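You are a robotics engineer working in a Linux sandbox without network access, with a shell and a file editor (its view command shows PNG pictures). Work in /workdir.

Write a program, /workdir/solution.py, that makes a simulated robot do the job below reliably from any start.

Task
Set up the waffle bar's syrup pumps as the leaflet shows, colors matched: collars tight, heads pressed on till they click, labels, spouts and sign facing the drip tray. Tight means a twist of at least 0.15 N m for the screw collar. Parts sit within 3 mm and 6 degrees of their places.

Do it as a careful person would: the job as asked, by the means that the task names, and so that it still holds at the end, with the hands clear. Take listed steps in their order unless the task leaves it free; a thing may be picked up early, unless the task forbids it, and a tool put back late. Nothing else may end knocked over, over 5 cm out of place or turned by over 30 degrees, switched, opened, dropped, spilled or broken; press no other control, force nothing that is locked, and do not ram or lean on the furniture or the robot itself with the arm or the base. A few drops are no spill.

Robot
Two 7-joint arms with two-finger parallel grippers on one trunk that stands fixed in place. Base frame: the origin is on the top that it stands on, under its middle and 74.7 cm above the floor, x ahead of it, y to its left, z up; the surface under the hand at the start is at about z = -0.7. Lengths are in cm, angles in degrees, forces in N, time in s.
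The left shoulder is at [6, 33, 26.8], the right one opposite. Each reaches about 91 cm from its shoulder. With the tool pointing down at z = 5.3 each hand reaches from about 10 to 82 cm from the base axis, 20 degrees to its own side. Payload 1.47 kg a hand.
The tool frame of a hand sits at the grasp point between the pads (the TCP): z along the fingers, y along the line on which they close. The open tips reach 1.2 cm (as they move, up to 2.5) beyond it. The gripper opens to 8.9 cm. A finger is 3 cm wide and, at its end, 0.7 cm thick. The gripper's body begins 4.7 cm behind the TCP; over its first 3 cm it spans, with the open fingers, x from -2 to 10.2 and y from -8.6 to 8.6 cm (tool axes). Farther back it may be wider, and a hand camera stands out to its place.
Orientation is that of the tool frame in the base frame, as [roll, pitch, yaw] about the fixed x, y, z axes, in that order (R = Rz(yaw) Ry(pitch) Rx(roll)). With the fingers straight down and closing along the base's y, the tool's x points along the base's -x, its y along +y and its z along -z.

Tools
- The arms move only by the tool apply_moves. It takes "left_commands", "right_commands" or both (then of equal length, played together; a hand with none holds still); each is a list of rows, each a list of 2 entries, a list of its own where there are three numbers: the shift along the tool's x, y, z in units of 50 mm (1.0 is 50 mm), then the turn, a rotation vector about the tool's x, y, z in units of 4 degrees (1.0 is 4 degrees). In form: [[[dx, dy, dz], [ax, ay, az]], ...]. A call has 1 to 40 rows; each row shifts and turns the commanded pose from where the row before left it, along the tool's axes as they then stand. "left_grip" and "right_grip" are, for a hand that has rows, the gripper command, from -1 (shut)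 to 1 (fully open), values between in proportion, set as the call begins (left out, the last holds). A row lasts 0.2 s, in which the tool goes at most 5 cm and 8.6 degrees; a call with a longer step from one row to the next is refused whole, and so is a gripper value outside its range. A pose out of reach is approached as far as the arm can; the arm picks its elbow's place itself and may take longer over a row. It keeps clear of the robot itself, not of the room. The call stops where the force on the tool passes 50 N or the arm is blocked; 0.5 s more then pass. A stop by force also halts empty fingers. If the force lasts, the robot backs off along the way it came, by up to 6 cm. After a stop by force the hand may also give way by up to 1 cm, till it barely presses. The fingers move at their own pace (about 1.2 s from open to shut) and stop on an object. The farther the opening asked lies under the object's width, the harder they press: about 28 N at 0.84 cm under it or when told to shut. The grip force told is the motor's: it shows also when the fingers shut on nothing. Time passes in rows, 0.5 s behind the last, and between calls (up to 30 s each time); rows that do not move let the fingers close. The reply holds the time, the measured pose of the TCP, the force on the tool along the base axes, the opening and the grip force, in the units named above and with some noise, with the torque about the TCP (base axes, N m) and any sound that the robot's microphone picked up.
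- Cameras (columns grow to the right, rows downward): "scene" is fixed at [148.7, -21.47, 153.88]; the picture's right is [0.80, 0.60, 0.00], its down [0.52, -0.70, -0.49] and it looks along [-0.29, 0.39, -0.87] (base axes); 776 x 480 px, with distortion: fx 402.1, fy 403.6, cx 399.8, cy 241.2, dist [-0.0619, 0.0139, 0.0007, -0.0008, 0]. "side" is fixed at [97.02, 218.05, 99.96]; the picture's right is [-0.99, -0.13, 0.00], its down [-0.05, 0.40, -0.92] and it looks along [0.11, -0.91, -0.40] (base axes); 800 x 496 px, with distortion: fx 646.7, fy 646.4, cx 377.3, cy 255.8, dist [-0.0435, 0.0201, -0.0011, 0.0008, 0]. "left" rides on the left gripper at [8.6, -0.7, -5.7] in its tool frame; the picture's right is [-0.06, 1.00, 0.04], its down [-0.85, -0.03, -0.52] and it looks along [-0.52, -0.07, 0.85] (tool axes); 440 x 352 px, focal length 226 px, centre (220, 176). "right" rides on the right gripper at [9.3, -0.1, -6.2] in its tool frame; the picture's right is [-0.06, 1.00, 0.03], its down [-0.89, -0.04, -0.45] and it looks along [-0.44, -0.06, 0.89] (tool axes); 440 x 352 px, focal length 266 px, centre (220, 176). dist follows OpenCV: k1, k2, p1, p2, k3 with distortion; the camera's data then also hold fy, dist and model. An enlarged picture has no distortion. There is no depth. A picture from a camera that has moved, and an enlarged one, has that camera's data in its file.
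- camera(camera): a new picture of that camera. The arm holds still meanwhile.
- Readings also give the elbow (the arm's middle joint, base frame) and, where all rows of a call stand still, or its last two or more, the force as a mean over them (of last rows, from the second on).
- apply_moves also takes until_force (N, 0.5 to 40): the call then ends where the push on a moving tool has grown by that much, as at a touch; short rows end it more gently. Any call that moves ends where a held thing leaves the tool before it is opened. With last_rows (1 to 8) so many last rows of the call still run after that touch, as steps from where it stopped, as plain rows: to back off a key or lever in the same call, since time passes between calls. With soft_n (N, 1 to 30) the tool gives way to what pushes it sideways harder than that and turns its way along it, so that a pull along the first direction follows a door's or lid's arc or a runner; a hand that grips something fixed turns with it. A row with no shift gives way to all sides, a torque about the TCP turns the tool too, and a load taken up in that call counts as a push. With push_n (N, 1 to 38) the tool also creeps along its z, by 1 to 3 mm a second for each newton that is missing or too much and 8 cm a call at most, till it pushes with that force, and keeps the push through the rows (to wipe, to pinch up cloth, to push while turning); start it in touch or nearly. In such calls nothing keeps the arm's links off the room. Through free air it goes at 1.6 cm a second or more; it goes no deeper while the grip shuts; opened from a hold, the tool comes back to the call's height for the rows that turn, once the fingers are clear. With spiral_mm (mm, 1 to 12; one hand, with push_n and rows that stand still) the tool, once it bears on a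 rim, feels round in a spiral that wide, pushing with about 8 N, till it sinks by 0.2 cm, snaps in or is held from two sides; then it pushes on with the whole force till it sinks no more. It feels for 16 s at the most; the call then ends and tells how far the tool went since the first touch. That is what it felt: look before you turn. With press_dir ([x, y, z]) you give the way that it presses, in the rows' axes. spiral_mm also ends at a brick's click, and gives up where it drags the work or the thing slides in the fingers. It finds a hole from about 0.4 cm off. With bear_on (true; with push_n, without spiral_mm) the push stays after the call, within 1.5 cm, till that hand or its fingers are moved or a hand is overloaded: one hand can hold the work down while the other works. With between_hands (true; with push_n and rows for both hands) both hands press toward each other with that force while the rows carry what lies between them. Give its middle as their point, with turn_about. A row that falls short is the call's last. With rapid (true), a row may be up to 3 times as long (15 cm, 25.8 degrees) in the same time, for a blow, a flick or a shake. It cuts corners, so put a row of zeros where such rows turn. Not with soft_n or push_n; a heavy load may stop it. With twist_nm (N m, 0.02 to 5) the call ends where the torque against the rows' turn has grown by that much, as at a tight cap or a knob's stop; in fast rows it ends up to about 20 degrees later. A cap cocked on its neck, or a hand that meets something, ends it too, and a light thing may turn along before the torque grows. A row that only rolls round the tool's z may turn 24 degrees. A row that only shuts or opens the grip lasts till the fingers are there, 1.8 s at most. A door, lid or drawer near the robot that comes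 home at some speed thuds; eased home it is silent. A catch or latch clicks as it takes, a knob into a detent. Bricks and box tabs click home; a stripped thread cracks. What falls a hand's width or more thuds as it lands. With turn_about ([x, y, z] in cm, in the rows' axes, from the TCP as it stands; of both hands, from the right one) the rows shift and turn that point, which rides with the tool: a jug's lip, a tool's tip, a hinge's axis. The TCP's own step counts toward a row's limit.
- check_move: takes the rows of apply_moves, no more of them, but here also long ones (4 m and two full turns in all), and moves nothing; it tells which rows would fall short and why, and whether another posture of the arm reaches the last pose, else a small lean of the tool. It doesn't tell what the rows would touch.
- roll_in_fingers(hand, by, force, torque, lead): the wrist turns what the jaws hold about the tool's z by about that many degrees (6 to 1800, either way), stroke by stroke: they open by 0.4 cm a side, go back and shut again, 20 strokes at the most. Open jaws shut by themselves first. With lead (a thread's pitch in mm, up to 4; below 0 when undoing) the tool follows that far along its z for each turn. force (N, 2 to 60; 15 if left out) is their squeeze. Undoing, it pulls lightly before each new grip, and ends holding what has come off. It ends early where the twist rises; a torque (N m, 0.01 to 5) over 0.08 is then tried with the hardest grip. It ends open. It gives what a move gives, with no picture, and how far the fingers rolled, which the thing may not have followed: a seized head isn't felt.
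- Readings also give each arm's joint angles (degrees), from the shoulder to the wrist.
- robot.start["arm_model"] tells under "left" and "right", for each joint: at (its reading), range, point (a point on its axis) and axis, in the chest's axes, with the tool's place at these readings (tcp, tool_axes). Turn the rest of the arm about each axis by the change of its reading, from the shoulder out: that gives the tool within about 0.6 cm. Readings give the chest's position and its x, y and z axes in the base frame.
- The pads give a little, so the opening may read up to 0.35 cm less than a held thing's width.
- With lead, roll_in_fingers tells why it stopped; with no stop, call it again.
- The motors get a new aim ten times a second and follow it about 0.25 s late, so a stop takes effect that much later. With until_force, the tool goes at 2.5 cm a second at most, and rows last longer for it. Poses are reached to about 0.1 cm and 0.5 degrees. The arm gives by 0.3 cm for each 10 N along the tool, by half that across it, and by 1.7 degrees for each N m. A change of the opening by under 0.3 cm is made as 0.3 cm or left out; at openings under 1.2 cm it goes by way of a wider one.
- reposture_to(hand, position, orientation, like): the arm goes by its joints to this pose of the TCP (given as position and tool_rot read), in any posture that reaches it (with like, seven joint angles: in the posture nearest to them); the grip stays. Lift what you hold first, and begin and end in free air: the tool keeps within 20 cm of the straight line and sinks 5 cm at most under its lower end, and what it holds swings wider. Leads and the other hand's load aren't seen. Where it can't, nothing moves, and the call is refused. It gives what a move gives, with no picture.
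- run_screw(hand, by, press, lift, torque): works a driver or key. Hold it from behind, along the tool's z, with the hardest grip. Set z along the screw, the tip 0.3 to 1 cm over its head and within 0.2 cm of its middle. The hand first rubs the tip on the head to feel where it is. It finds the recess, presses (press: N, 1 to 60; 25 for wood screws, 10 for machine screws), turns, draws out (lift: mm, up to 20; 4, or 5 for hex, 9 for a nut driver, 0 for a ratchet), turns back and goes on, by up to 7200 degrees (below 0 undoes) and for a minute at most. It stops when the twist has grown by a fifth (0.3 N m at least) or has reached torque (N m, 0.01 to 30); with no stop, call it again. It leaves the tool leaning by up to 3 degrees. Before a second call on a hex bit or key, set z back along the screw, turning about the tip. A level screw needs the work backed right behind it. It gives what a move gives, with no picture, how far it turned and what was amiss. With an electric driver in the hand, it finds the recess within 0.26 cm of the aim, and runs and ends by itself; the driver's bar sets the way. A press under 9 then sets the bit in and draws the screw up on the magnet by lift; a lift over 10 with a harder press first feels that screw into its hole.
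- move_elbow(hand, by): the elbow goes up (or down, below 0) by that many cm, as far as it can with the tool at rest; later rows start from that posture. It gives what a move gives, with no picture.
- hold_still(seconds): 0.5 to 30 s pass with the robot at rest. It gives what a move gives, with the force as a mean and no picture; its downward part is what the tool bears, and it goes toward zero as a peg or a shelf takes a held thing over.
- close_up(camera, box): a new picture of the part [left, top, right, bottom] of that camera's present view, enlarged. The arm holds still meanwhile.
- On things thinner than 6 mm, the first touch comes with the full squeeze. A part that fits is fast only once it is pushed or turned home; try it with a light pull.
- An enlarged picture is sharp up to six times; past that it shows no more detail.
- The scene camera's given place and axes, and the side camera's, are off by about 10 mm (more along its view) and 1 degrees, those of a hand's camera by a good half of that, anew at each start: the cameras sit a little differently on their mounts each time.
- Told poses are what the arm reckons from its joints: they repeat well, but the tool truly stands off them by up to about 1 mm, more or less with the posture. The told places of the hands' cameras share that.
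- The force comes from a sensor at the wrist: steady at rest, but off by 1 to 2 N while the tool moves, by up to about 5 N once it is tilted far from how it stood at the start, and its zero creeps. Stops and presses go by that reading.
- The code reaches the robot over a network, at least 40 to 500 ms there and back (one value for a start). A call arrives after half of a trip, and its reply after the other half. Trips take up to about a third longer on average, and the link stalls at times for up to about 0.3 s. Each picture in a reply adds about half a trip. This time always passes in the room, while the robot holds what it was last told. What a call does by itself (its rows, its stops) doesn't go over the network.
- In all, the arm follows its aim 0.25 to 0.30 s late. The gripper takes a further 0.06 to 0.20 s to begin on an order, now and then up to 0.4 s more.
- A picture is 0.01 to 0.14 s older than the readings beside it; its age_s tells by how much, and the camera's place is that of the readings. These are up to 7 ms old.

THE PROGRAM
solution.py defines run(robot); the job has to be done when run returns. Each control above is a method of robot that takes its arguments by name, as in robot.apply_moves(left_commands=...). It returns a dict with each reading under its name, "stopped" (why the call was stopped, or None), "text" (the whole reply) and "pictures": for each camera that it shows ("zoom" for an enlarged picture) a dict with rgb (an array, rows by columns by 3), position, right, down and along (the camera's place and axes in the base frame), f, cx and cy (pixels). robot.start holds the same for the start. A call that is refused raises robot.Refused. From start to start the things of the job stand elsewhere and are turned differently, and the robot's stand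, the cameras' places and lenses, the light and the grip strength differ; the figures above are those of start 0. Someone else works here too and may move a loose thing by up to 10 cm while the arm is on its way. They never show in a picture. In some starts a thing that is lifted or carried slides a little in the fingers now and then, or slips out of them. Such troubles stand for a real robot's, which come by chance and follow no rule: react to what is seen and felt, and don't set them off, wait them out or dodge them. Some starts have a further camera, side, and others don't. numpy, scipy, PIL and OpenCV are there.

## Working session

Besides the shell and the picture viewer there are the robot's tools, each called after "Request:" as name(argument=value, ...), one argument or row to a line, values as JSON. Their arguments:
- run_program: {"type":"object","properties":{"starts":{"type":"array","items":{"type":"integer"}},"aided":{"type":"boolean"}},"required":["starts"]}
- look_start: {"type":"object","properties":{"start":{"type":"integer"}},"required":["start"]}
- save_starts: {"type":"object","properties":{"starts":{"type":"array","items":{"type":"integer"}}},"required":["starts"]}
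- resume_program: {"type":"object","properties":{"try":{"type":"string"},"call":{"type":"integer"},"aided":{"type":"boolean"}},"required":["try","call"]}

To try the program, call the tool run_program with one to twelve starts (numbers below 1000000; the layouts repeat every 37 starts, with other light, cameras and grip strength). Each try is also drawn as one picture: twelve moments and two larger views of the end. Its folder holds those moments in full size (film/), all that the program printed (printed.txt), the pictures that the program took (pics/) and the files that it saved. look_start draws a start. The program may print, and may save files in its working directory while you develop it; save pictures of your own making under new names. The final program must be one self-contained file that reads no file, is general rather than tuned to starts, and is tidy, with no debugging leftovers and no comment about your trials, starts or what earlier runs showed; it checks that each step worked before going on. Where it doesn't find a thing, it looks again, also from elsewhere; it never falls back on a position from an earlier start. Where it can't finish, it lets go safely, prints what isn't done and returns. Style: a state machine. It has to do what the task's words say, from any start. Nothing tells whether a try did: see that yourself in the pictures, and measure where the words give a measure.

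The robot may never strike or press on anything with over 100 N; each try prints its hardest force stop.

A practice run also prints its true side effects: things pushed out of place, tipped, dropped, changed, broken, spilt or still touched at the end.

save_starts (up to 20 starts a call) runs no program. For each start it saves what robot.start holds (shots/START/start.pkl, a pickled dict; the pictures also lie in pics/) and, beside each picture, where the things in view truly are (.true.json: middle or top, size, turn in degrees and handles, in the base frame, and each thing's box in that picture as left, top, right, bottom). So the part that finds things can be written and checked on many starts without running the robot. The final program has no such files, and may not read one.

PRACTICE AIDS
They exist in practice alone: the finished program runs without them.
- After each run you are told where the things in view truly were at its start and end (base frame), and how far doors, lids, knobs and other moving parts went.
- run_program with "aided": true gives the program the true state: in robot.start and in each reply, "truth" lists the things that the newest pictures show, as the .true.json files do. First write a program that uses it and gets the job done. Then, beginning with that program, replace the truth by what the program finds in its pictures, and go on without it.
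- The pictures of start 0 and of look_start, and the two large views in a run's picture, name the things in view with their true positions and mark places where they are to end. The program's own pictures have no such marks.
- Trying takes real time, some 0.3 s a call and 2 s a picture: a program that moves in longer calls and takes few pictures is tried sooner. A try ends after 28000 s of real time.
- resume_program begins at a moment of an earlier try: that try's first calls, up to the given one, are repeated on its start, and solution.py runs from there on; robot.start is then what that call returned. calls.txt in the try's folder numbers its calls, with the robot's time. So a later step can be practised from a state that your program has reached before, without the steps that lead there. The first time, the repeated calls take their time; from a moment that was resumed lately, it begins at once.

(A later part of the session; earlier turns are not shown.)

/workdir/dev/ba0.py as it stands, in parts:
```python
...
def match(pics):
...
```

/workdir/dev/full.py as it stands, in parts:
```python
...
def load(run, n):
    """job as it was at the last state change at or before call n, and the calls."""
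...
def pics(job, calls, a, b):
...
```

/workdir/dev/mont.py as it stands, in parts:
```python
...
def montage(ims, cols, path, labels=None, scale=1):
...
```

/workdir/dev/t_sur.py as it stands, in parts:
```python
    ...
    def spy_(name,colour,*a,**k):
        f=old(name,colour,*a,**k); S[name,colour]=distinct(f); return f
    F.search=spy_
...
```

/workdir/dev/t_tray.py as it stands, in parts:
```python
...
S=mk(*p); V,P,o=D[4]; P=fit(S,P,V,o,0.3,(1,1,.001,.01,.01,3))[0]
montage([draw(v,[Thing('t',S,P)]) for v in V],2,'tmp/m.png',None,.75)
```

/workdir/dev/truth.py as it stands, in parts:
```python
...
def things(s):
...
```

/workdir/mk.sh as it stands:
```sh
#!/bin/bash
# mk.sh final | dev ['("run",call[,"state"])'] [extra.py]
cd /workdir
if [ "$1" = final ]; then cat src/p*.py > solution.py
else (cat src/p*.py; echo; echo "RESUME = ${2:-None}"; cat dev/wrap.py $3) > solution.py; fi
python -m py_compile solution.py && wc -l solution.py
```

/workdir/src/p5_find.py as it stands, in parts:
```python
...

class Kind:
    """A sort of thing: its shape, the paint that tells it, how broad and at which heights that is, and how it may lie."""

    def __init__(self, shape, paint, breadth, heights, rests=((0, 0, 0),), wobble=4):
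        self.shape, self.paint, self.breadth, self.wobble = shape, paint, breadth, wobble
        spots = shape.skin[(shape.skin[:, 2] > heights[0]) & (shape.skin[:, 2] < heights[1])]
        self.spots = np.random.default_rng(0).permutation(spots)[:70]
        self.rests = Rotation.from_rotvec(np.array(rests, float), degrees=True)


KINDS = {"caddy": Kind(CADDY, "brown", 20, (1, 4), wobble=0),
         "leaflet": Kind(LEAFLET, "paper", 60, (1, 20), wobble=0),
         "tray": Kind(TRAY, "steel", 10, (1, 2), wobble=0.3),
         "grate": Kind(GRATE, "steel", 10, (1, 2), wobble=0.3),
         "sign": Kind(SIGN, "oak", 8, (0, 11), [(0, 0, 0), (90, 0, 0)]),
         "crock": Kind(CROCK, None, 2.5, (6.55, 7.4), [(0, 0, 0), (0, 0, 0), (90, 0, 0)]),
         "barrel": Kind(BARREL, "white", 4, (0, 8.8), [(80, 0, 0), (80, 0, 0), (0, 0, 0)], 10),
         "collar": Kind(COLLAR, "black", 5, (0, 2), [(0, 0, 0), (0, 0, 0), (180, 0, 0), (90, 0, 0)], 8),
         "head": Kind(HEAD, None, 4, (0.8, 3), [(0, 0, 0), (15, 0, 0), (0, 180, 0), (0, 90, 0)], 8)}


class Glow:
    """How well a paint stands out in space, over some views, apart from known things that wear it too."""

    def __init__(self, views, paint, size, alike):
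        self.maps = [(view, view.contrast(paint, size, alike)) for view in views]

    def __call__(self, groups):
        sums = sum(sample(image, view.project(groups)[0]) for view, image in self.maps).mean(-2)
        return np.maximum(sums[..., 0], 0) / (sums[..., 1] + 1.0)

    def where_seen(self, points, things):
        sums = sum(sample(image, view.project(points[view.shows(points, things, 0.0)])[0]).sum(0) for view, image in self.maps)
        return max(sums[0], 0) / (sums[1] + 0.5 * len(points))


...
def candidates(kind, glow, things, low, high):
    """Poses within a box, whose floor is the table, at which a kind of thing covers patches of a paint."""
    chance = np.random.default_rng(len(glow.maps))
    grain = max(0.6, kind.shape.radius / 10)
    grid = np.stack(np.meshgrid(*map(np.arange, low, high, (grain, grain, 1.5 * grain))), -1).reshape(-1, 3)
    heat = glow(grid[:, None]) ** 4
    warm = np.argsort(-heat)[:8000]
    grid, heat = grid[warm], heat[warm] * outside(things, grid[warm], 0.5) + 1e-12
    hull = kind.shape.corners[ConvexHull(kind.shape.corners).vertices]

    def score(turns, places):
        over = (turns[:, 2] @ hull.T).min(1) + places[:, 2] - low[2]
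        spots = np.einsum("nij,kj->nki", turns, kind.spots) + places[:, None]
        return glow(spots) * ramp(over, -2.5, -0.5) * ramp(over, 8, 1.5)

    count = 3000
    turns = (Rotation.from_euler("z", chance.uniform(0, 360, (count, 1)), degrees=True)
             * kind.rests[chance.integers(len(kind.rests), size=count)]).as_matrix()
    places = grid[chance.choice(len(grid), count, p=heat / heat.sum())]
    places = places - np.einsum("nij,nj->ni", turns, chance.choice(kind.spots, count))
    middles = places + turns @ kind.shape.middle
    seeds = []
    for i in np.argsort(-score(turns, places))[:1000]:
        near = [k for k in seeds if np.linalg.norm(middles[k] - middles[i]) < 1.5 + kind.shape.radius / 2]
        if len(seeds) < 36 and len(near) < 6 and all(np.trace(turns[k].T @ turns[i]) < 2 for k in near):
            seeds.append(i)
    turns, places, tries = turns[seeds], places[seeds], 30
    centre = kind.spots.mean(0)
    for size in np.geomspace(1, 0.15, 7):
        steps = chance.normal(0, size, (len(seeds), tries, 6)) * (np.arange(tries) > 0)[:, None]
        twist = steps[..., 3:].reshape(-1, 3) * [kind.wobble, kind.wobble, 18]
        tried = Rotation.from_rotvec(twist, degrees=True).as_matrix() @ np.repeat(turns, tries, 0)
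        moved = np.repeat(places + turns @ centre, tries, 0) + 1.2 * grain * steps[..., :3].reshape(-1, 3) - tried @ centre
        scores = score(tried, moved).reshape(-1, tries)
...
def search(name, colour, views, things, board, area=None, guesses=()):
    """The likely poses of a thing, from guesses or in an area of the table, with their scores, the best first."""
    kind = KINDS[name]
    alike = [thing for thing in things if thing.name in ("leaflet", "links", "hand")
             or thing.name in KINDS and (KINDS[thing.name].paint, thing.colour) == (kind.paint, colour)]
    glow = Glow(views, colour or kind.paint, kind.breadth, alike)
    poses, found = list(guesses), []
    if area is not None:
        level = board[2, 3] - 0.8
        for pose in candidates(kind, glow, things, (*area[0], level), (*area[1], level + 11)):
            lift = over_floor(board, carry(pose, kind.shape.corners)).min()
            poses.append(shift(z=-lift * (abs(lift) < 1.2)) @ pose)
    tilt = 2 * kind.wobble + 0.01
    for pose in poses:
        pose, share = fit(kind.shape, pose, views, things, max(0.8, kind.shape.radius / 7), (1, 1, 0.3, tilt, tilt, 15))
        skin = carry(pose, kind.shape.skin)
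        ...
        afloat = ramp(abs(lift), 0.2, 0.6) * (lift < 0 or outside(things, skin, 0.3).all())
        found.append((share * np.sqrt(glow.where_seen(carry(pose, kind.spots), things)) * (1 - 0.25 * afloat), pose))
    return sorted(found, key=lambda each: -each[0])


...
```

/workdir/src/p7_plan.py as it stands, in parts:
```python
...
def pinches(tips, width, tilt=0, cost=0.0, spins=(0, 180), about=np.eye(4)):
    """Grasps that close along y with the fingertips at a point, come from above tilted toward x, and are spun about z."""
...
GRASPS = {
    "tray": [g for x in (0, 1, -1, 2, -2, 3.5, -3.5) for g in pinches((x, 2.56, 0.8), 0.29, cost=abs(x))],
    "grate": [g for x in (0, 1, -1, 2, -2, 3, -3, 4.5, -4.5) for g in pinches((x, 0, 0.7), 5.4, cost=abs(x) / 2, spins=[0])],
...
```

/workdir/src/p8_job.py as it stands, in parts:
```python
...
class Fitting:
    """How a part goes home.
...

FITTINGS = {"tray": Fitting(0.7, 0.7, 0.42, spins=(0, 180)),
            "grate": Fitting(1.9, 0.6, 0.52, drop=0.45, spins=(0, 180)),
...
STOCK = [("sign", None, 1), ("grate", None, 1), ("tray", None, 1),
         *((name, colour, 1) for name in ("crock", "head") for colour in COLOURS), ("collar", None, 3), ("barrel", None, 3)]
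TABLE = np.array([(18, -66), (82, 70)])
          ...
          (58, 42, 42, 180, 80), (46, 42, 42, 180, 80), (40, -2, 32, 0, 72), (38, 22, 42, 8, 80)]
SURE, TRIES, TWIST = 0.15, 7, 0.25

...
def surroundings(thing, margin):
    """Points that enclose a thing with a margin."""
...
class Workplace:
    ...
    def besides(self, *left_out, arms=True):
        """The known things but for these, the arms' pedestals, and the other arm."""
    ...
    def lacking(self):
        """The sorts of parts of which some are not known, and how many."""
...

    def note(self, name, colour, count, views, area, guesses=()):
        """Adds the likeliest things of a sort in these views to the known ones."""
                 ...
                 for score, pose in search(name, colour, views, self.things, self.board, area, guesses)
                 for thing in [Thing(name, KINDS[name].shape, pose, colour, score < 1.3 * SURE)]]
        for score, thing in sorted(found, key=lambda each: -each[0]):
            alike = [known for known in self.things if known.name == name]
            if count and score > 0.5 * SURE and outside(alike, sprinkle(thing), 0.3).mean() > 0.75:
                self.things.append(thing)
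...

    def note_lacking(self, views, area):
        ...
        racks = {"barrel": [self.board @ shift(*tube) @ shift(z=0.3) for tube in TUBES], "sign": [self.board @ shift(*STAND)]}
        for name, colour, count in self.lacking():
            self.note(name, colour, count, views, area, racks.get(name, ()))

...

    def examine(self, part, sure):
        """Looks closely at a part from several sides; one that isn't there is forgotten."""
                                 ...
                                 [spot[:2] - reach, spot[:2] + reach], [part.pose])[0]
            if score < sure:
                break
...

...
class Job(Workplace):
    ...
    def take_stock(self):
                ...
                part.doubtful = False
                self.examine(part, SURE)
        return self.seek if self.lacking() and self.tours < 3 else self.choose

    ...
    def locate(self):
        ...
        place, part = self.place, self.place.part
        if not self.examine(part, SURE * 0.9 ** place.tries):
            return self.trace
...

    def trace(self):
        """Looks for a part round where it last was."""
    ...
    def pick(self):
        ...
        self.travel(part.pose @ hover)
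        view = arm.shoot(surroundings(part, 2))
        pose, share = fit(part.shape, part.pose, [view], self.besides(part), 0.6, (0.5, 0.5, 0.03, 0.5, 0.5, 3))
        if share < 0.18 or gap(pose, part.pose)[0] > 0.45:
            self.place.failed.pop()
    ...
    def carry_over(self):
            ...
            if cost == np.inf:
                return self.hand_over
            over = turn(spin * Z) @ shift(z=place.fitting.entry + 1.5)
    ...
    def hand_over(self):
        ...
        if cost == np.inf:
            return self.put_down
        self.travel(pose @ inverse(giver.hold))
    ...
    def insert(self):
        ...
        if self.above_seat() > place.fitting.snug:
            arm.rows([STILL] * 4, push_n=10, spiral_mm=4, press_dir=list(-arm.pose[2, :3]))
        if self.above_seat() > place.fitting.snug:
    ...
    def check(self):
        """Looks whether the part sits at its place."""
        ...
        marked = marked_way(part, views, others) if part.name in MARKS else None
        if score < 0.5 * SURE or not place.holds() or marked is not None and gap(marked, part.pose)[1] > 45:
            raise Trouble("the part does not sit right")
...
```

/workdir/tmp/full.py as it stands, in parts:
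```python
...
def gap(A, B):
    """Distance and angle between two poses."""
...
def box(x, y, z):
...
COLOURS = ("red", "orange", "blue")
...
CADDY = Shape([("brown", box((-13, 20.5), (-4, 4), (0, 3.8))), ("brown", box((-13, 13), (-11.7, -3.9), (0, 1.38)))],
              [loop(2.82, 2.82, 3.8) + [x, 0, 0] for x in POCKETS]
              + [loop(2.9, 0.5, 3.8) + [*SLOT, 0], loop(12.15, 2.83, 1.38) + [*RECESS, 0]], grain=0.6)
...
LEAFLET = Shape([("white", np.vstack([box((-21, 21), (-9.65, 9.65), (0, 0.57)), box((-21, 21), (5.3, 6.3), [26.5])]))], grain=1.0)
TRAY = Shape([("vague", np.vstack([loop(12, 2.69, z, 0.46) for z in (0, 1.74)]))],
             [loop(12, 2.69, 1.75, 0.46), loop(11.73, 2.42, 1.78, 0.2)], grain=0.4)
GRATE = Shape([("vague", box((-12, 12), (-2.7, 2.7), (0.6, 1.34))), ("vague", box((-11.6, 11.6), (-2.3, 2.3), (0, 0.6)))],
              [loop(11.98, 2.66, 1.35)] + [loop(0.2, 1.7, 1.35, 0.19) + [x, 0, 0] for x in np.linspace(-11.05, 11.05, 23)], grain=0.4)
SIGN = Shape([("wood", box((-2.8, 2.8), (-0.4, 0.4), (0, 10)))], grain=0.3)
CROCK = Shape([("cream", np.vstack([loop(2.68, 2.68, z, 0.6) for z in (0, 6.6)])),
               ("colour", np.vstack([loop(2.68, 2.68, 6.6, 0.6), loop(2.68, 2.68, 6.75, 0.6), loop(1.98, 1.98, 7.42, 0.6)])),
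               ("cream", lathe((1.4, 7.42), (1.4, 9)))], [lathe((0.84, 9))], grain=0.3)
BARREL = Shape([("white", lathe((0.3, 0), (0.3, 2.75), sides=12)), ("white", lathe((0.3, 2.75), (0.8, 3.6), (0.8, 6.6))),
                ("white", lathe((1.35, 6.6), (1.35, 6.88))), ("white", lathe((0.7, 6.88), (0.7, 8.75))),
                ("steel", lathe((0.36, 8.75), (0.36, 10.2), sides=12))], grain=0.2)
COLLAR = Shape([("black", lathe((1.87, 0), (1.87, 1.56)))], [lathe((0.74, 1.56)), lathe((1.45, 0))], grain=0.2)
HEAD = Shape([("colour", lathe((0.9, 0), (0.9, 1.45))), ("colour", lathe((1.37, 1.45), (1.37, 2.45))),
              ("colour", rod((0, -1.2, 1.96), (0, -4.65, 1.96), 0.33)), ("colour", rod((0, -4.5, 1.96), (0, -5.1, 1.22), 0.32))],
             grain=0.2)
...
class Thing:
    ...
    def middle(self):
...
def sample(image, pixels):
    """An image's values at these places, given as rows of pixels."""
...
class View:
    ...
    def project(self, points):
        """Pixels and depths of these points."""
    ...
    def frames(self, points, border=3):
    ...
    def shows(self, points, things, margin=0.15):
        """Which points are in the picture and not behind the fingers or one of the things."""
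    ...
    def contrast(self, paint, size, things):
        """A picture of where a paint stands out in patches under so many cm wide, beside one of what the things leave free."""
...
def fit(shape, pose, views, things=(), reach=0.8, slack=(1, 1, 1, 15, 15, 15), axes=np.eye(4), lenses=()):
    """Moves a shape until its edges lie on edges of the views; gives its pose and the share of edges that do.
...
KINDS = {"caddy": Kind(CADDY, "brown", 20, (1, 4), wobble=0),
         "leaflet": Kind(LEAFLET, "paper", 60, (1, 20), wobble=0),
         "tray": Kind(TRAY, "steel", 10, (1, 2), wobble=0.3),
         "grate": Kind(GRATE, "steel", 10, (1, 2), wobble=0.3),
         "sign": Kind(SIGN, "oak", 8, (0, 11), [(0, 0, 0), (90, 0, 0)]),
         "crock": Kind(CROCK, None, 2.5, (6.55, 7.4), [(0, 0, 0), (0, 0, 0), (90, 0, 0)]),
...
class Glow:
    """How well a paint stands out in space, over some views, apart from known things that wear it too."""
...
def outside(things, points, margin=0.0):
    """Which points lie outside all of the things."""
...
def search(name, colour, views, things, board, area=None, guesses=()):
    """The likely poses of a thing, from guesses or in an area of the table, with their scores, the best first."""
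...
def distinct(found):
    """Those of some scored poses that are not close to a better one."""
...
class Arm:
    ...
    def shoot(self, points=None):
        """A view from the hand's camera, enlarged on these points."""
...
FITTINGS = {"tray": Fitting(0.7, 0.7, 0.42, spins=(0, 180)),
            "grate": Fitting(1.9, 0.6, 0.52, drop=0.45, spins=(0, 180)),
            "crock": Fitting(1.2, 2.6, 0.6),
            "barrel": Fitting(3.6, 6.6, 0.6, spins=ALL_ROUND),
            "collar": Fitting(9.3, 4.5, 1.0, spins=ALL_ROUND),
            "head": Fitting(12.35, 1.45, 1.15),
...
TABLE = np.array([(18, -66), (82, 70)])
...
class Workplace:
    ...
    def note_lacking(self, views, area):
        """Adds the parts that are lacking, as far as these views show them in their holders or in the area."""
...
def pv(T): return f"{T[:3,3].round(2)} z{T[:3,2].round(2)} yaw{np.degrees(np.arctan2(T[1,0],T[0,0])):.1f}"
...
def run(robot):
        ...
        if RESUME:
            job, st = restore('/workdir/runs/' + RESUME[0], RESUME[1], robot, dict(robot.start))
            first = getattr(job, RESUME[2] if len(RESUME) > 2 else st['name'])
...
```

```bash
cd /workdir && export OMP_NUM_THREADS=1 && cat > dev/t_x.py <<'E'
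from dev.full import *
from dev.truth import things as tthings
r='022_start117'
job,calls,st=load(r,34); V=pics(job,calls,1,34)
xs=np.arange(18,82,3); ys=np.arange(69,-67,-3)
P=box(xs,ys,[0.8]); C=sum(v.shows(P,job.things[:3]) for v in V).reshape(len(xs),-1)
A=np.array([t['centre'] for s in range(37) for t in tthings(s) if t['name'].split()[-1] in FITTINGS])
for x,row in zip(xs,C): print(x,''.join(f'{min(c,9)}'+('*' if (np.abs(A[:,:2]-[x,y]).max(1)<1.5).any() else ' ') for c,y in zip(row,ys)))
print(A.min(0),A.max(0))
E
python -m dev.t_x
```

```text
18 0 0 2 2 5 5 5 5 5 5 5 5 4 4 4 0 0 0 0 0 0 0 0 0 0 0 0 0 0 2 2 3 5 5 5 5 6 6 5 4 4 1 1 0 0 0 
21 1 1 1 2 4 5 5 5 5 5 5 5 4 4 3 0 0 0 0 0 0 0 0 0 0 0 0 0 0 2 4 4 5 5 5 6 6 6 6 6 5 3 3 1 1 1 
24 2 1 1 2 4 5 5 5 5 5 5 5 6 5 5 0 0 0 0 0 0 0 0 0 0 0 0 0 0 3 5 6 6*6 6 7*7 7 6 6 5 4 2 2 2 2 
27 2 2 1 2 4 5 5 5 5 5*5 6 6*6 6 0 0 0 0 0 0 0 0 0 0 0 0 0 0 4 8 8 7 6*7*7 7 6 7 6 6 4 2 2 2 2 
30 2 2 2 3 4 5 6 5 5 5 6*6 5*6*6*0 0 0 0 0 0 0 0 0 0 0 0 0 0 4 9 9*9*7*7*7*7 7*7*6*6 4 3 2 2 2 
33 2 2 2 3 4 5 5*6 6*5 6*6*7*7*6*0*0*0*0 0 0 0 0 0 0 0 0 0 0 0 9*9*9*7*7*7*6*7*6*6*6 4 3 2 2 3 
36 3 2 3 3 4 5*5 6 6*6*5*6*6*7*8*8*9*9*9 9 9 9 9 9 7 9 7 8*7*7*9*9 9*8*7*7*7*7*6*6*6*4 4 3 3 3 
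39 3 3 3 3 4 5 5 5*6*7*5*5 6*5*9*8 9*9 6 6 5 0 0 0 0 0 0 0 0 0*9*9*9*8*0*0*0*5*6*6 5*4 4 3 3 3 
42 3 3 4 4 4 5 5 5*6*7*6*4*4*4*6*8*7*5 0*0 0 0 0 0 0 0 0 0 0 0 9*9*9*9*8*7*7*6*6 6*5 4 4 3 3 3 
45 3 4 4 4 4*5*5 5*5 6*6*5*0*4 0*5*8*6 0*0 0 0 0 0 0 0 0 0 0 0 9 9*9*9*7 7*6 6*6*6*5*4 4 4 3 3 
48 3 4 4 4 4 5*5*5*5*7*7*7*7*7*9*9*9*9*0*7 8 0 0 0 0 0 0 0 0 0 9*9 9*9 8*7 6*6*6 6*5*4 4 4 3 3 
51 3 4 4 4 4 5*5 5 5*6*7*7*7 9 9*9*9*9*9*9 9 0 0 0 0 0 0 0 0 0 9*9 9 8*8*7 6*6 6 6 5 4 4 4 3 3 
54 4 4 4 4*4 5 5 5 4*5*6*7*7*9*9*9 9*9 9 9 9 0 0 0 0 0 7 9 9 9 9*9 9 8 8*6*6 6*6*6 5 4 4 4 3 3 
57 4 4 4 4 4 5 5*4 4*5*6*7*8*9*9*9*9*9*9*9*9*9 9 9*9 9 9 9 9 9 9 9 9 8*8*7 6*6 6 5*4 4 4 4 4 3 
60 4 4 3 3 4 5 5*4*4*5*6*6*8 9*9*9*9*9*9*9*9*9*9*9*9*9 9 9 9*9*9*9*9*8*7*7*6 6 6 5 4*3 3 4 4 3 
63 4 4 3 3 4 4 4*4 4*5*6*6*9*9*9*9*9*9*9 9 9*9 9*9*9*9*9 9 9 9*9*9*9 9*7*7 6 6 6 5 4 3 3 3 4 2 
66 4 3 3 3 3 3 4 4 4 5*6*7*8*9*9*9*9*8*9*9 9 9*9*9*9*9 9 9 9 7 6*6 8*7*6*6 5 5 5 4 3 2 2 2 1 2 
69 3 2 2 1 2 2 3 3 3 5 5*6 7 8*9*9*7*7*8*9*9*9 9 9*9 9*9 9 9 8 6 6*6 6*5 6 6 5 5 5*3 2 2 2 1 1 
72 2 2 1 1 2 2 3 3 3 5 5 7 7 7 8*7 7*6*6 9 9 9 8 8 9 9 9 9 9 6 5 4 4 6 5 5 5 4 5 5 3 2 2 2 1 1 
75 2 1 1 1 2 2 3 3 4 5 5 7 6 6 5 4 6 5 6 8 9*8 7 6 6 8 8 9 8 7 4 5 4 4 5 5 5 4 4 3 2 2 2 2 2 1 
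78 1 1 1 1 2 2 3 3 4 5 5 6 6 5 4 4 4 5 6 9 9 8 7 6 6 6 5 7 7 7 4 3 1 1 1 1 2 3 2 1 1 1 1 1 1 0 
81 0 0 0 0 1 1 2 2 3 3 4 4 4 3 3 2 2 3 5 6 7 6 5 5 4 4 4 4 5 5 4 3 2 1 1 1 1 2 1 0 0 0 0 0 1 0 
[ 24.5 -51.   -0.1] [73.9 59.   6.2]
```

```bash
cd /workdir && export OMP_NUM_THREADS=1 && grep -h 'search head blue' runs/022_start117/trace.txt | cut -c1-200;  grep -h 'search collar' runs/022_start11[67]/trace.txt | cut -c1-200; cat > dev/t_x.py <<'E'
from dev.full import *
ims=[]
for r,p,paint,b in (('022_start117',(69.2,8.7,1.4),'blue',4),('022_start116',(68.4,.9,.7),'black',5)):
    job,calls,st=load(r,34); V=pics(job,calls,1,34); a=[];c=[]
    for v in V:
        P=np.array([p],float)
        if v.frames(P)[0]:
            u=v.project(P)[0][0]; cut=lambda im: cv2.resize(cv2.getRectSubPix(im,(80,80),tuple(map(float,u))),None,fx=2,fy=2)
            a.append(cut(v.rgb)); m=v.contrast(paint,b,[t for t in job.things if t.name=='leaflet']); c.append(cut(np.uint8(255*np.clip(np.dstack([m[...,0],m[...,0],.5-.5*m[...,1]]),0,1))))
    z=[np.zeros_like(a[0])]*(12-len(a)); ims+=a+z+c+z
montage(ims,12,'tmp/m.png',None,1)
E
python -m dev.t_x
```

```text
  34  search head blue [0.09, 0.06, 0.04, 0.03] [ 43.68 -48.46   5.41] z[-0.98  0.12  0.13] yaw114.4 ERR[-26.46 -55.08   4.59] tilt 82.5/0 yaw -164.0 3.7s
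  55  search head blue [0.07, 0.07, 0.06, 0.05] [ 48.03 -40.88   0.96] z[ 0.07 -1.   -0.02] yaw9.7 ERR[-23.02 -50.96  -0.92] tilt 91.3/0 yaw -164.0 1.5s
  94  search head blue [0.47, 0.21, 0.06] [69.8   6.82  0.23] z[-0.04 -0.01  1.  ] yaw-163.8 ERR[-0.    0.02  0.08] tilt 2.2/0 yaw -164.0 2.3s
  34  search collar  [0.4, 0.32, 0.18, 0.14] [46.98 23.83 -0.09] z[-0. -0.  1.] yaw-43.1 ERR[-0.02  0.03  0.01] tilt 0.1/0 yaw 117.0 4.3s
  42  search collar  [0.4] [56.91 45.32 -0.87] z[ 0.   -0.02  1.  ] yaw-109.1 ERR[0.01 0.   0.03] tilt 1.1/0 yaw 147.0 0.6s
  34  search collar  [0.44, 0.44, 0.16, 0.13] [49.98 22.97  0.28] z[ 0.01 -0.    1.  ] yaw-25.3 ERR[-0.02  0.07  0.08] tilt 0.3/0 yaw 133.0 4.6s
  49  search collar  [0.21] [ 36.02 -10.49   1.71] z[-0.99  0.08  0.12] yaw-94.2 ERR[-14.77 -33.33   0.81] tilt 83.0/0 yaw 133.0 1.3s
```

View /workdir/tmp/m.png

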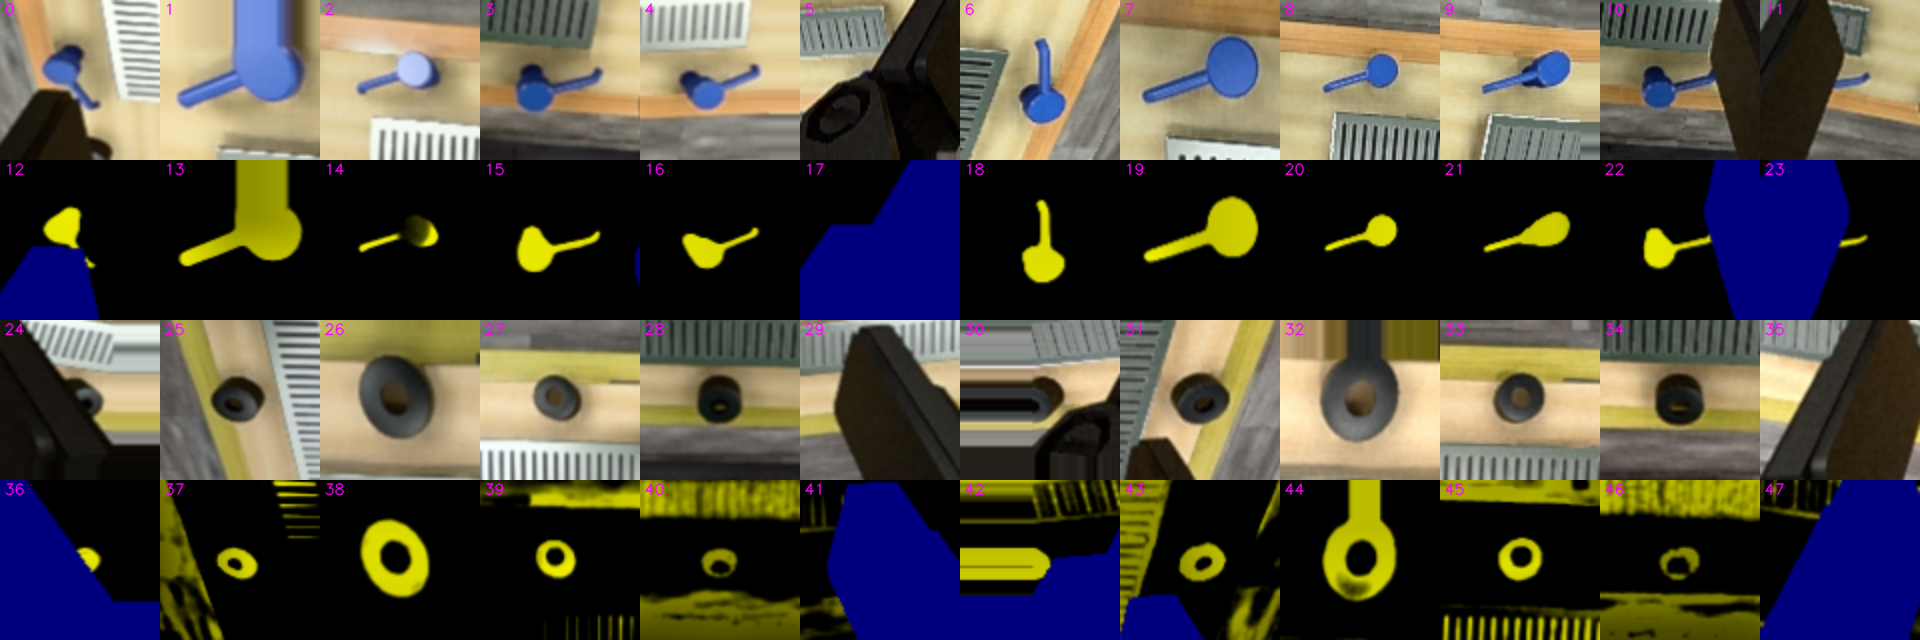

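```bash
cd /workdir && export OMP_NUM_THREADS=1 && cat > dev/t_x.py <<'E'
from dev.full import *
for r,p,name,col in (('022_start117',(69.8,6.8,2.2),'head','blue'),('022_start116',(68.4,2.1,1.3),'collar',None)):
    job,calls,st=load(r,34); V=pics(job,calls,1,34); kind=KINDS[name]
    things=[t for t in job.things if t.name!=name]
    alike = [thing for thing in things if thing.name in ("leaflet", "links", "hand")
             or thing.name in KINDS and (KINDS[thing.name].paint, thing.colour) == (kind.paint, col)]
    g=Glow(V,col or kind.paint,kind.breadth,alike); P=np.array([p],float)
    print(g(P[:,None]), [t.name for t in things if not outside([t],P,.5)[0]], [sample(im,v.project(P)[0])[0].round(1) for v,im in g.maps])
    print([(t.name,t.middle.round(0)) for t in job.things])
E
python -m dev.t_x
```

```text
[0.] ['crock'] [array([0., 0.], dtype=float32), array([-0.,  0.], dtype=float32), array([-0.,  0.], dtype=float32), array([0., 0.], dtype=float32), array([0., 0.], dtype=float32), array([0., 0.], dtype=float32), array([-0.,  0.], dtype=float32), array([-0.,  0.], dtype=float32), array([0., 0.], dtype=float32), array([-0.,  0.], dtype=float32), array([0., 0.], dtype=float32), array([0., 0.], dtype=float32), array([0., 0.], dtype=float32), array([0., 0.], dtype=float32), array([0., 0.], dtype=float32), array([0., 0.], dtype=float32)]
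[('caddy', array([46., -2.,  2.])), ('holders', array([42., -3.,  3.])), ('leaflet', array([25.,  4., 13.])), ('sign', array([ 39., -37.,   6.])), ('grate', array([63., -1.,  1.])), ('tray', array([ 60., -30.,   1.])), ('crock', array([ 36., -46.,   4.])), ('crock', array([ 64., -51.,   2.])), ('crock', array([71.,  8.,  4.])), ('head', array([60., 26.,  1.])), ('head', array([50., 44.,  1.])), ('head', array([ 43., -46.,   6.])), ('collar', array([50., 23.,  1.])), ('collar', array([54., 36.,  1.])), ('collar', array([ 35., -10.,   2.])), ('barrel', array([69., 28.,  1.])), ('barrel', array([61., 38.,  1.])), ('barrel', array([37., 33.,  1.]))]
[0.68] [] [array([0.9, 1. ], dtype=float32), array([0.8, 1. ], dtype=float32), array([0.9, 1. ], dtype=float32), array([0.9, 1. ], dtype=float32), array([0., 0.], dtype=float32), array([0., 0.], dtype=float32), array([0.5, 1. ], dtype=float32), array([-0.,  0.], dtype=float32), array([0.8, 1. ], dtype=float32), array([0.7, 1. ], dtype=float32), array([0.8, 1. ], dtype=float32), array([0.9, 1. ], dtype=float32), array([0., 0.], dtype=float32), array([0., 0.], dtype=float32), array([0.5, 1. ], dtype=float32), array([-0.,  0.], dtype=float32)]
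[('caddy', array([46.,  1.,  2.])), ('holders', array([42., -1.,  3.])), ('leaflet', array([20., -0., 13.])), ('sign', array([ 41., -35.,   5.])), ('grate', array([62.,  2.,  1.])), ('tray', array([ 62., -27.,   1.])), ('crock', array([ 33., -34.,   4.])), ('crock', array([ 39., -21.,   4.])), ('crock', array([ 44., -46.,   4.])), ('head', array([61., 23.,  1.])), ('head', array([57., 38.,  1.])), ('head', array([47., 44.,  0.])), ('collar', array([47., 24.,  1.])), ('collar', array([68.,  1.,  1.])), ('collar', array([57., 45., -0.])), ('barrel', array([35., 30.,  0.])), ('barrel', array([39., 43.,  1.])), ('barrel', array([63., 37.,  1.]))]
```

```bash
cd /workdir && export OMP_NUM_THREADS=1 && python - <<'E'
p='src/p5_find.py'; s=open(p).read()
a=s.index('class Kind:'); b=s.index('class Glow:')
s=s[:a]+'''class Kind:
    """A sort of thing.

    It is told by its shape and by a paint, which it wears in patches under some breadth and between two heights.
    Par is what it scores when in plain sight. It may lie in any of the rests, give or take the wobble.
    """

    def __init__(self, shape, paint, breadth, heights, par, rests=((0, 0, 0),), wobble=4):
        self.shape, self.paint, self.breadth, self.par, self.wobble = shape, paint, breadth, par, wobble
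        spots = shape.skin[(shape.skin[:, 2] > heights[0]) & (shape.skin[:, 2] < heights[1])]
        self.spots = CHANCE.permutation(spots)[:70]
        self.rests = Rotation.from_rotvec(np.array(rests, float), degrees=True)


CHANCE = np.random.default_rng(0)
KINDS = {"caddy": Kind(CADDY, "brown", 20, (1, 4), 0.22, wobble=0),
         "leaflet": Kind(LEAFLET, "paper", 60, (1, 20), 0.3, wobble=0),
         "tray": Kind(TRAY, "steel", 10, (1, 2), 0.42, wobble=0.3),
         "grate": Kind(GRATE, "steel", 10, (1, 2), 0.34, wobble=0.3),
         "sign": Kind(SIGN, "oak", 8, (0, 11), 0.27, [(0, 0, 0), (90, 0, 0)]),
         "crock": Kind(CROCK, None, 2.5, (6.55, 7.4), 0.22, [(0, 0, 0), (90, 0, 0)]),
         "barrel": Kind(BARREL, "white", 4, (0, 8.8), 0.26, [(80, 0, 0), (84, 0, 0), (0, 0, 0)], 10),
         "collar": Kind(COLLAR, "black", 5, (0, 2), 0.38, [(0, 0, 0), (180, 0, 0), (90, 0, 0)], 8),
         "head": Kind(HEAD, None, 4, (0.8, 3), 0.38, [(0, 0, 0), (15, 0, 0), (0, 180, 0), (0, 90, 0), (0, -90, 0)], 8)}


'''+s[b:]
s=s.replace("    chance = np.random.default_rng(len(glow.maps))\n","").replace("chance.","CHANCE.")
s=s.replace('''    count = 3000
    turns = (Rotation.from_euler("z", CHANCE.uniform(0, 360, (count, 1)), degrees=True)
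             * kind.rests[CHANCE.integers(len(kind.rests), size=count)]).as_matrix()
''','''    count = 4000
    rests = CHANCE.integers(len(kind.rests), size=count)
    turns = (Rotation.from_euler("z", CHANCE.uniform(0, 360, (count, 1)), degrees=True) * kind.rests[rests]).as_matrix()
''')
s=s.replace('''        near = [k for k in seeds if np.linalg.norm(middles[k] - middles[i]) < 1.5 + kind.shape.radius / 2]
        if len(seeds) < 36 and len(near) < 6 and all(np.trace(turns[k].T @ turns[i]) < 2 for k in near):
''','''        peers = [k for k in seeds if rests[k] == rests[i]]
        near = [k for k in peers if np.linalg.norm(middles[k] - middles[i]) < 1.5 + kind.shape.radius / 2]
        if len(peers) < 36 / len(kind.rests) and len(near) < 2 and all(np.trace(turns[k].T @ turns[i]) < 2.7 for k in near):
''')
s=s.replace("things)) * (1 - 0.25 * afloat), pose))","things)) * (1 - 0.25 * afloat) / kind.par, pose))")
open(p,'w').write(s)

p='src/p8_job.py'; s=open(p).read()
s=s.replace('for name in ("crock", "head") for colour in COLOURS','for name in ("head", "crock") for colour in COLOURS')
s=s.replace("SURE, TRIES, TWIST = 0.15, 7, 0.25","SURE, LIKELY, POSSIBLE = 0.8, 0.62, 0.3\nTRIES, TWIST = 7, 0.25")
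s=s.replace("def note(self, name, colour, count, views, area, guesses=()):","def note(self, name, colour, count, views, area, guesses=(), least=POSSIBLE):")
s=s.replace("score < 1.3 * SURE)]]","score < SURE)]]").replace("if count and score > 0.5 * SURE and","if count and score > least and")
s=s.replace('''        for name, colour, count in self.lacking():
            self.note(name, colour, count, views, area, racks.get(name, ()))''','''        for least in (SURE, SURE, POSSIBLE):
            for name, colour, count in self.lacking():
                self.note(name, colour, count, views, area, racks.get(name, ()), least)''')
s=s.replace("self.examine(part, SURE)","self.examine(part, LIKELY)").replace("SURE * 0.9 ** place.tries","LIKELY * 0.9 ** place.tries").replace("if score < 0.5 * SURE or","if score < POSSIBLE or")
s=s.replace("def examine(self, part, sure):","def examine(self, part, least):").replace("if score < sure:","if score < least:")
open(p,'w').write(s)
E
sed -i 's/f=old(name,colour,\*a,\*\*k); S\[name,colour\]=distinct(f); return f/f=old(name,colour,*a,**k); S[name,colour]=distinct(sorted(S.get((name,colour),[])+f,key=lambda e:-e[0])); return f/' dev/t_sur.py
python -m dev.t_sur '022_start11[1-5]' & python -m dev.t_sur '022_start1[12][06-9]' ; wait
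```

```text
022_start111 gra 121|50 tra 93|68 hear 119|15 heao 128|50 heab 131| cror 119|13 croo 120|27 crob 134|13 col 128/108/87|27 bar 114/111/101|38 38s
022_start116 gra 114|32 tra 83|70 hear 122|28 heao 108|26 heab 114| cror 116|17 croo 113|30 crob 98|16 col 114/93/71|43 bar 109/104/96|31 52s
022_start112 gra 119|48 tra 87|65 hear 115| heao 114|46 heab 103|20 cror 135|34 croo 146|40 crob 131| col 111/108/105|57 bar 113/97/91|39 39s
022_start117 gra 121|57 tra 90|64 hear 146| heao 76|36 heab 123| cror 128| croo 102|30 crob 113| col 124/123/101|59 bar 129/116/104|33 47s
022_start113 gra 118|48 tra 90|36 hear 127| heao 117|30 heab 112|19 cror 146|34 croo 126|55 crob 125|16 col 120/115/115|34 bar 117/103/69|30 48s
022_start118 gra 120|34 tra 98|54 hear 123|20 heao 104|20 heab 126| cror 127|16 croo 120|23 crob 141|20 col 114/107/81|29 bar 119/118/112|40 39s
022_start115 gra 119|33 tra 103|56 hear 119| heao 125|25 heab 113|30 cror 113|20 croo 130|17 crob 141|13 col 101/99/81|74 bar 132/110/110|31 47s
022_start120 gra 114|33 tra 95|63 hear 129| heao 92|52 heab 130| cror 128|9 croo 110|27 crob 122|11 col 125/115/114|102 bar 147/105/95|30 40s
```

```bash
cd /workdir && export OMP_NUM_THREADS=1 && cat > dev/t_x.py <<'E'
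from dev.full import *
ims=[]
for r in ('022_start120','022_start115'):
    job,calls,st=load(r,34); V=pics(job,calls,1,34); job.things=job.things[:4]; job.note_lacking(V,TABLE)
    print([t.middle.round(1) for t in job.things if t.name=='collar'])
    for T in ([t for t in job.things if t.name not in('collar','barrel')], job.things):
        f=distinct(search('collar',None,V,T,job.board,TABLE))[:5]
        for s,p in f: print(r,round(s,2),pv(p))
E
python -m dev.t_x
```

```text
[array([52.7, 19.8,  0.9]), array([38. , 26.8,  1. ]), array([50.4, 27.2,  1. ])]
022_start120 1.27 [52.74 19.77  0.16] z[-0.01 -0.01  1.  ] yaw177.3
022_start120 1.17 [37.98 26.8   0.2 ] z[-0.02 -0.03  1.  ] yaw-90.5
022_start120 1.16 [50.43 27.15  0.2 ] z[-0.02  0.    1.  ] yaw172.4
022_start120 0.37 [ 60.39 -10.    -0.06] z[0.01 0.18 0.98] yaw-83.6
022_start120 0.29 [61.54  2.98  0.14] z[ 0.03 -0.14  0.99] yaw29.5
022_start120 0.43 [13.68 28.58  0.25] z[-0.12  0.18  0.98] yaw-12.9
022_start120 0.39 [60.45 -9.84  0.15] z[-0.11  0.11  0.99] yaw125.4
022_start120 0.36 [15.34 27.8   2.8 ] z[ 0.15 -0.17 -0.97] yaw69.1
022_start120 0.36 [ 79.23 -54.49   1.19] z[-0.31  0.03 -0.95] yaw-169.7
022_start120 0.3 [ 54.56 -38.73   1.55] z[ 0.76 -0.16  0.63] yaw84.6
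[array([42.7, 41.8,  1. ]), array([58.8, 48.1,  0.2]), array([71.4, 20.1,  0.9])]
022_start115 0.97 [58.82 48.12 -0.54] z[-0.04 -0.02  1.  ] yaw-173.5
022_start115 0.96 [42.68 41.73  0.23] z[-0.03  0.02  1.  ] yaw31.3
022_start115 0.83 [71.38 20.18  0.16] z[ 0.01 -0.04  1.  ] yaw127.6
022_start115 0.33 [ 82.9  -48.02   2.18] z[0.36 0.72 0.59] yaw154.7
022_start115 0.3 [ 32.14 -24.57   1.26] z[ 0.83 -0.26 -0.5 ] yaw-120.9
022_start115 0.35 [ 56.99 -33.83   1.71] z[ 0.8  -0.15  0.58] yaw87.3
022_start115 0.32 [ 31.27 -24.92   1.98] z[ 0.92 -0.2  -0.33] yaw74.0
022_start115 0.31 [ 34.15 -24.77   0.42] z[-0.95  0.13  0.28] yaw-100.0
022_start115 0.24 [ 83.82 -46.48   1.77] z[-0.22  0.31  0.93] yaw-168.8
022_start115 0.2 [ 73.25 -19.73   1.51] z[-1.   -0.04 -0.09] yaw-89.6
```

```bash
cd /workdir && export OMP_NUM_THREADS=1 && python - <<'E'
p='src/p8_job.py'; s=open(p).read()
s=s.replace('"tray": Fitting(0.7, 0.7, 0.42, spins=(0, 180))','"tray": Fitting(0.7, 0.7, 0.42, drop=0.3, spins=(0, 180))')
s=s.replace('''        view = arm.shoot(surroundings(part, 2))
        pose, share = fit(part.shape, part.pose, [view], self.besides(part), 0.6, (0.5, 0.5, 0.03, 0.5, 0.5, 3))
        if share < 0.18 or gap(pose, part.pose)[0] > 0.45:''','''        view, others = arm.shoot(surroundings(part, 2)), self.besides(part)
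        pose, share = fit(part.shape, part.pose, [view], others, 0.6, (0.5, 0.5, 0.03, 0.5, 0.5, 3))
        _, before = fit(part.shape, part.pose, self.views, others, 0.2)
        if share < 0.62 * 0.85 ** self.place.tries * before or gap(pose, part.pose)[0] > 0.5:''')
open(p,'w').write(s)
p='src/p7_plan.py'; s=open(p).read()
s=s.replace("pinches((x, 2.56, 0.8), 0.29","pinches((x, 2.56, 0.95), 0.29")
open(p,'w').write(s)
p='src/p5_find.py'; s=open(p).read()
s=s.replace('(1, 2), 0.42, wobble=0.3)','(1, 2), 0.4, [(0, 0, 0), (0, 0, 0), (18, 0, 0)], 1)').replace('(1, 2), 0.34, wobble=0.3)','(1, 2), 0.34, [(0, 0, 0), (0, 0, 0), (14, 0, 0)], 1)')
open(p,'w').write(s)
E
cat > dev/sum.py <<'E'
"""python dev/sum.py 'glob': one compact report per run"""
import sys, glob, re
for d in sorted(glob.glob('/workdir/runs/'+sys.argv[1])):
    try: L=open(d+'/trace.txt').read().splitlines()
    except OSError: continue
    out=[]; place=state=''; t=''
    for i,l in enumerate(L):
        m=re.match(r' *(\d+) == (\w+) \[(.*)\] (\w+) (\d+s)',l)
        if m:
            state,place,t=m[2],m[3].replace(" pump's",""),m[5]
            if state in('seek','hand_over','put_down'): out.append(f'{m[1]} {place}: {state}')
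        elif 'TROUBLE' in l: out.append(f'{l.split()[0]} {place}/{state}: {l.split("TROUBLE")[1][:90]}'+(' '+[x for x in L[i+1:i+60] if 'Error' in x][0][:150] if 'EXC' in l and any('Error' in x for x in L[i+1:i+60]) else ''))
        elif 'SLID' in l: out.append(f'{l.split()[0]} {place}: {l.split("hold")[1][:130]}')
        elif 'REFUSED' in l: out.append(f'{l.split()[0]} {place}/{state}: REFUSED {l[-70:]}')
        elif 'spiral_mm' in l: out.append(f'{l.split()[0]} {place}: spiral')
        elif re.search('leant|thud|left the tool|crack|50 N|blocked',l): out.append(f'{l.split()[0]} {place}/{state}: {l[l.rfind("{"):][:150]}')
    try: P=open(d+'/printed.txt').read().strip().splitlines()[-2:]
    except OSError: P=[f'... at {place}/{state} {t}']
    print('#',d.split('/')[-1],*P); 
    for o in out[:int(sys.argv[2]) if len(sys.argv)>2 else 25]: print('   ',o)
E
python -m dev.t_sur '022_start11[1-2]' & python -m dev.t_sur '022_start11[67]' ; wait; ./mk.sh dev
```

```text
022_start111 gra 121|50 tra 95|72 hear 119| heao 128|39 heab 131| cror 120|13 croo 127|31 crob 138|10 col 127/110/87|29 bar 115/109/101|37 41s
022_start116 gra 116|32 tra 87|54 hear 122|30 heao 108|24 heab 114| cror 116|18 croo 104|27 crob 110|12 col 113/95/73|43 bar 110/107/97|20 51s
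022_start112 gra 119|48 tra 84|68 hear 114| heao 114|32 heab 103| cror 135| croo 146|39 crob 130|0 col 111/109/94|50 bar 114/96/91|29 37s
022_start117 gra 123|37 tra 93|76 hear 146| heao 76|35 heab 123| cror 128| croo 102|28 crob 113|22 col 122/120/101|61 bar 129/116/105|43 56s
1705 solution.py
```

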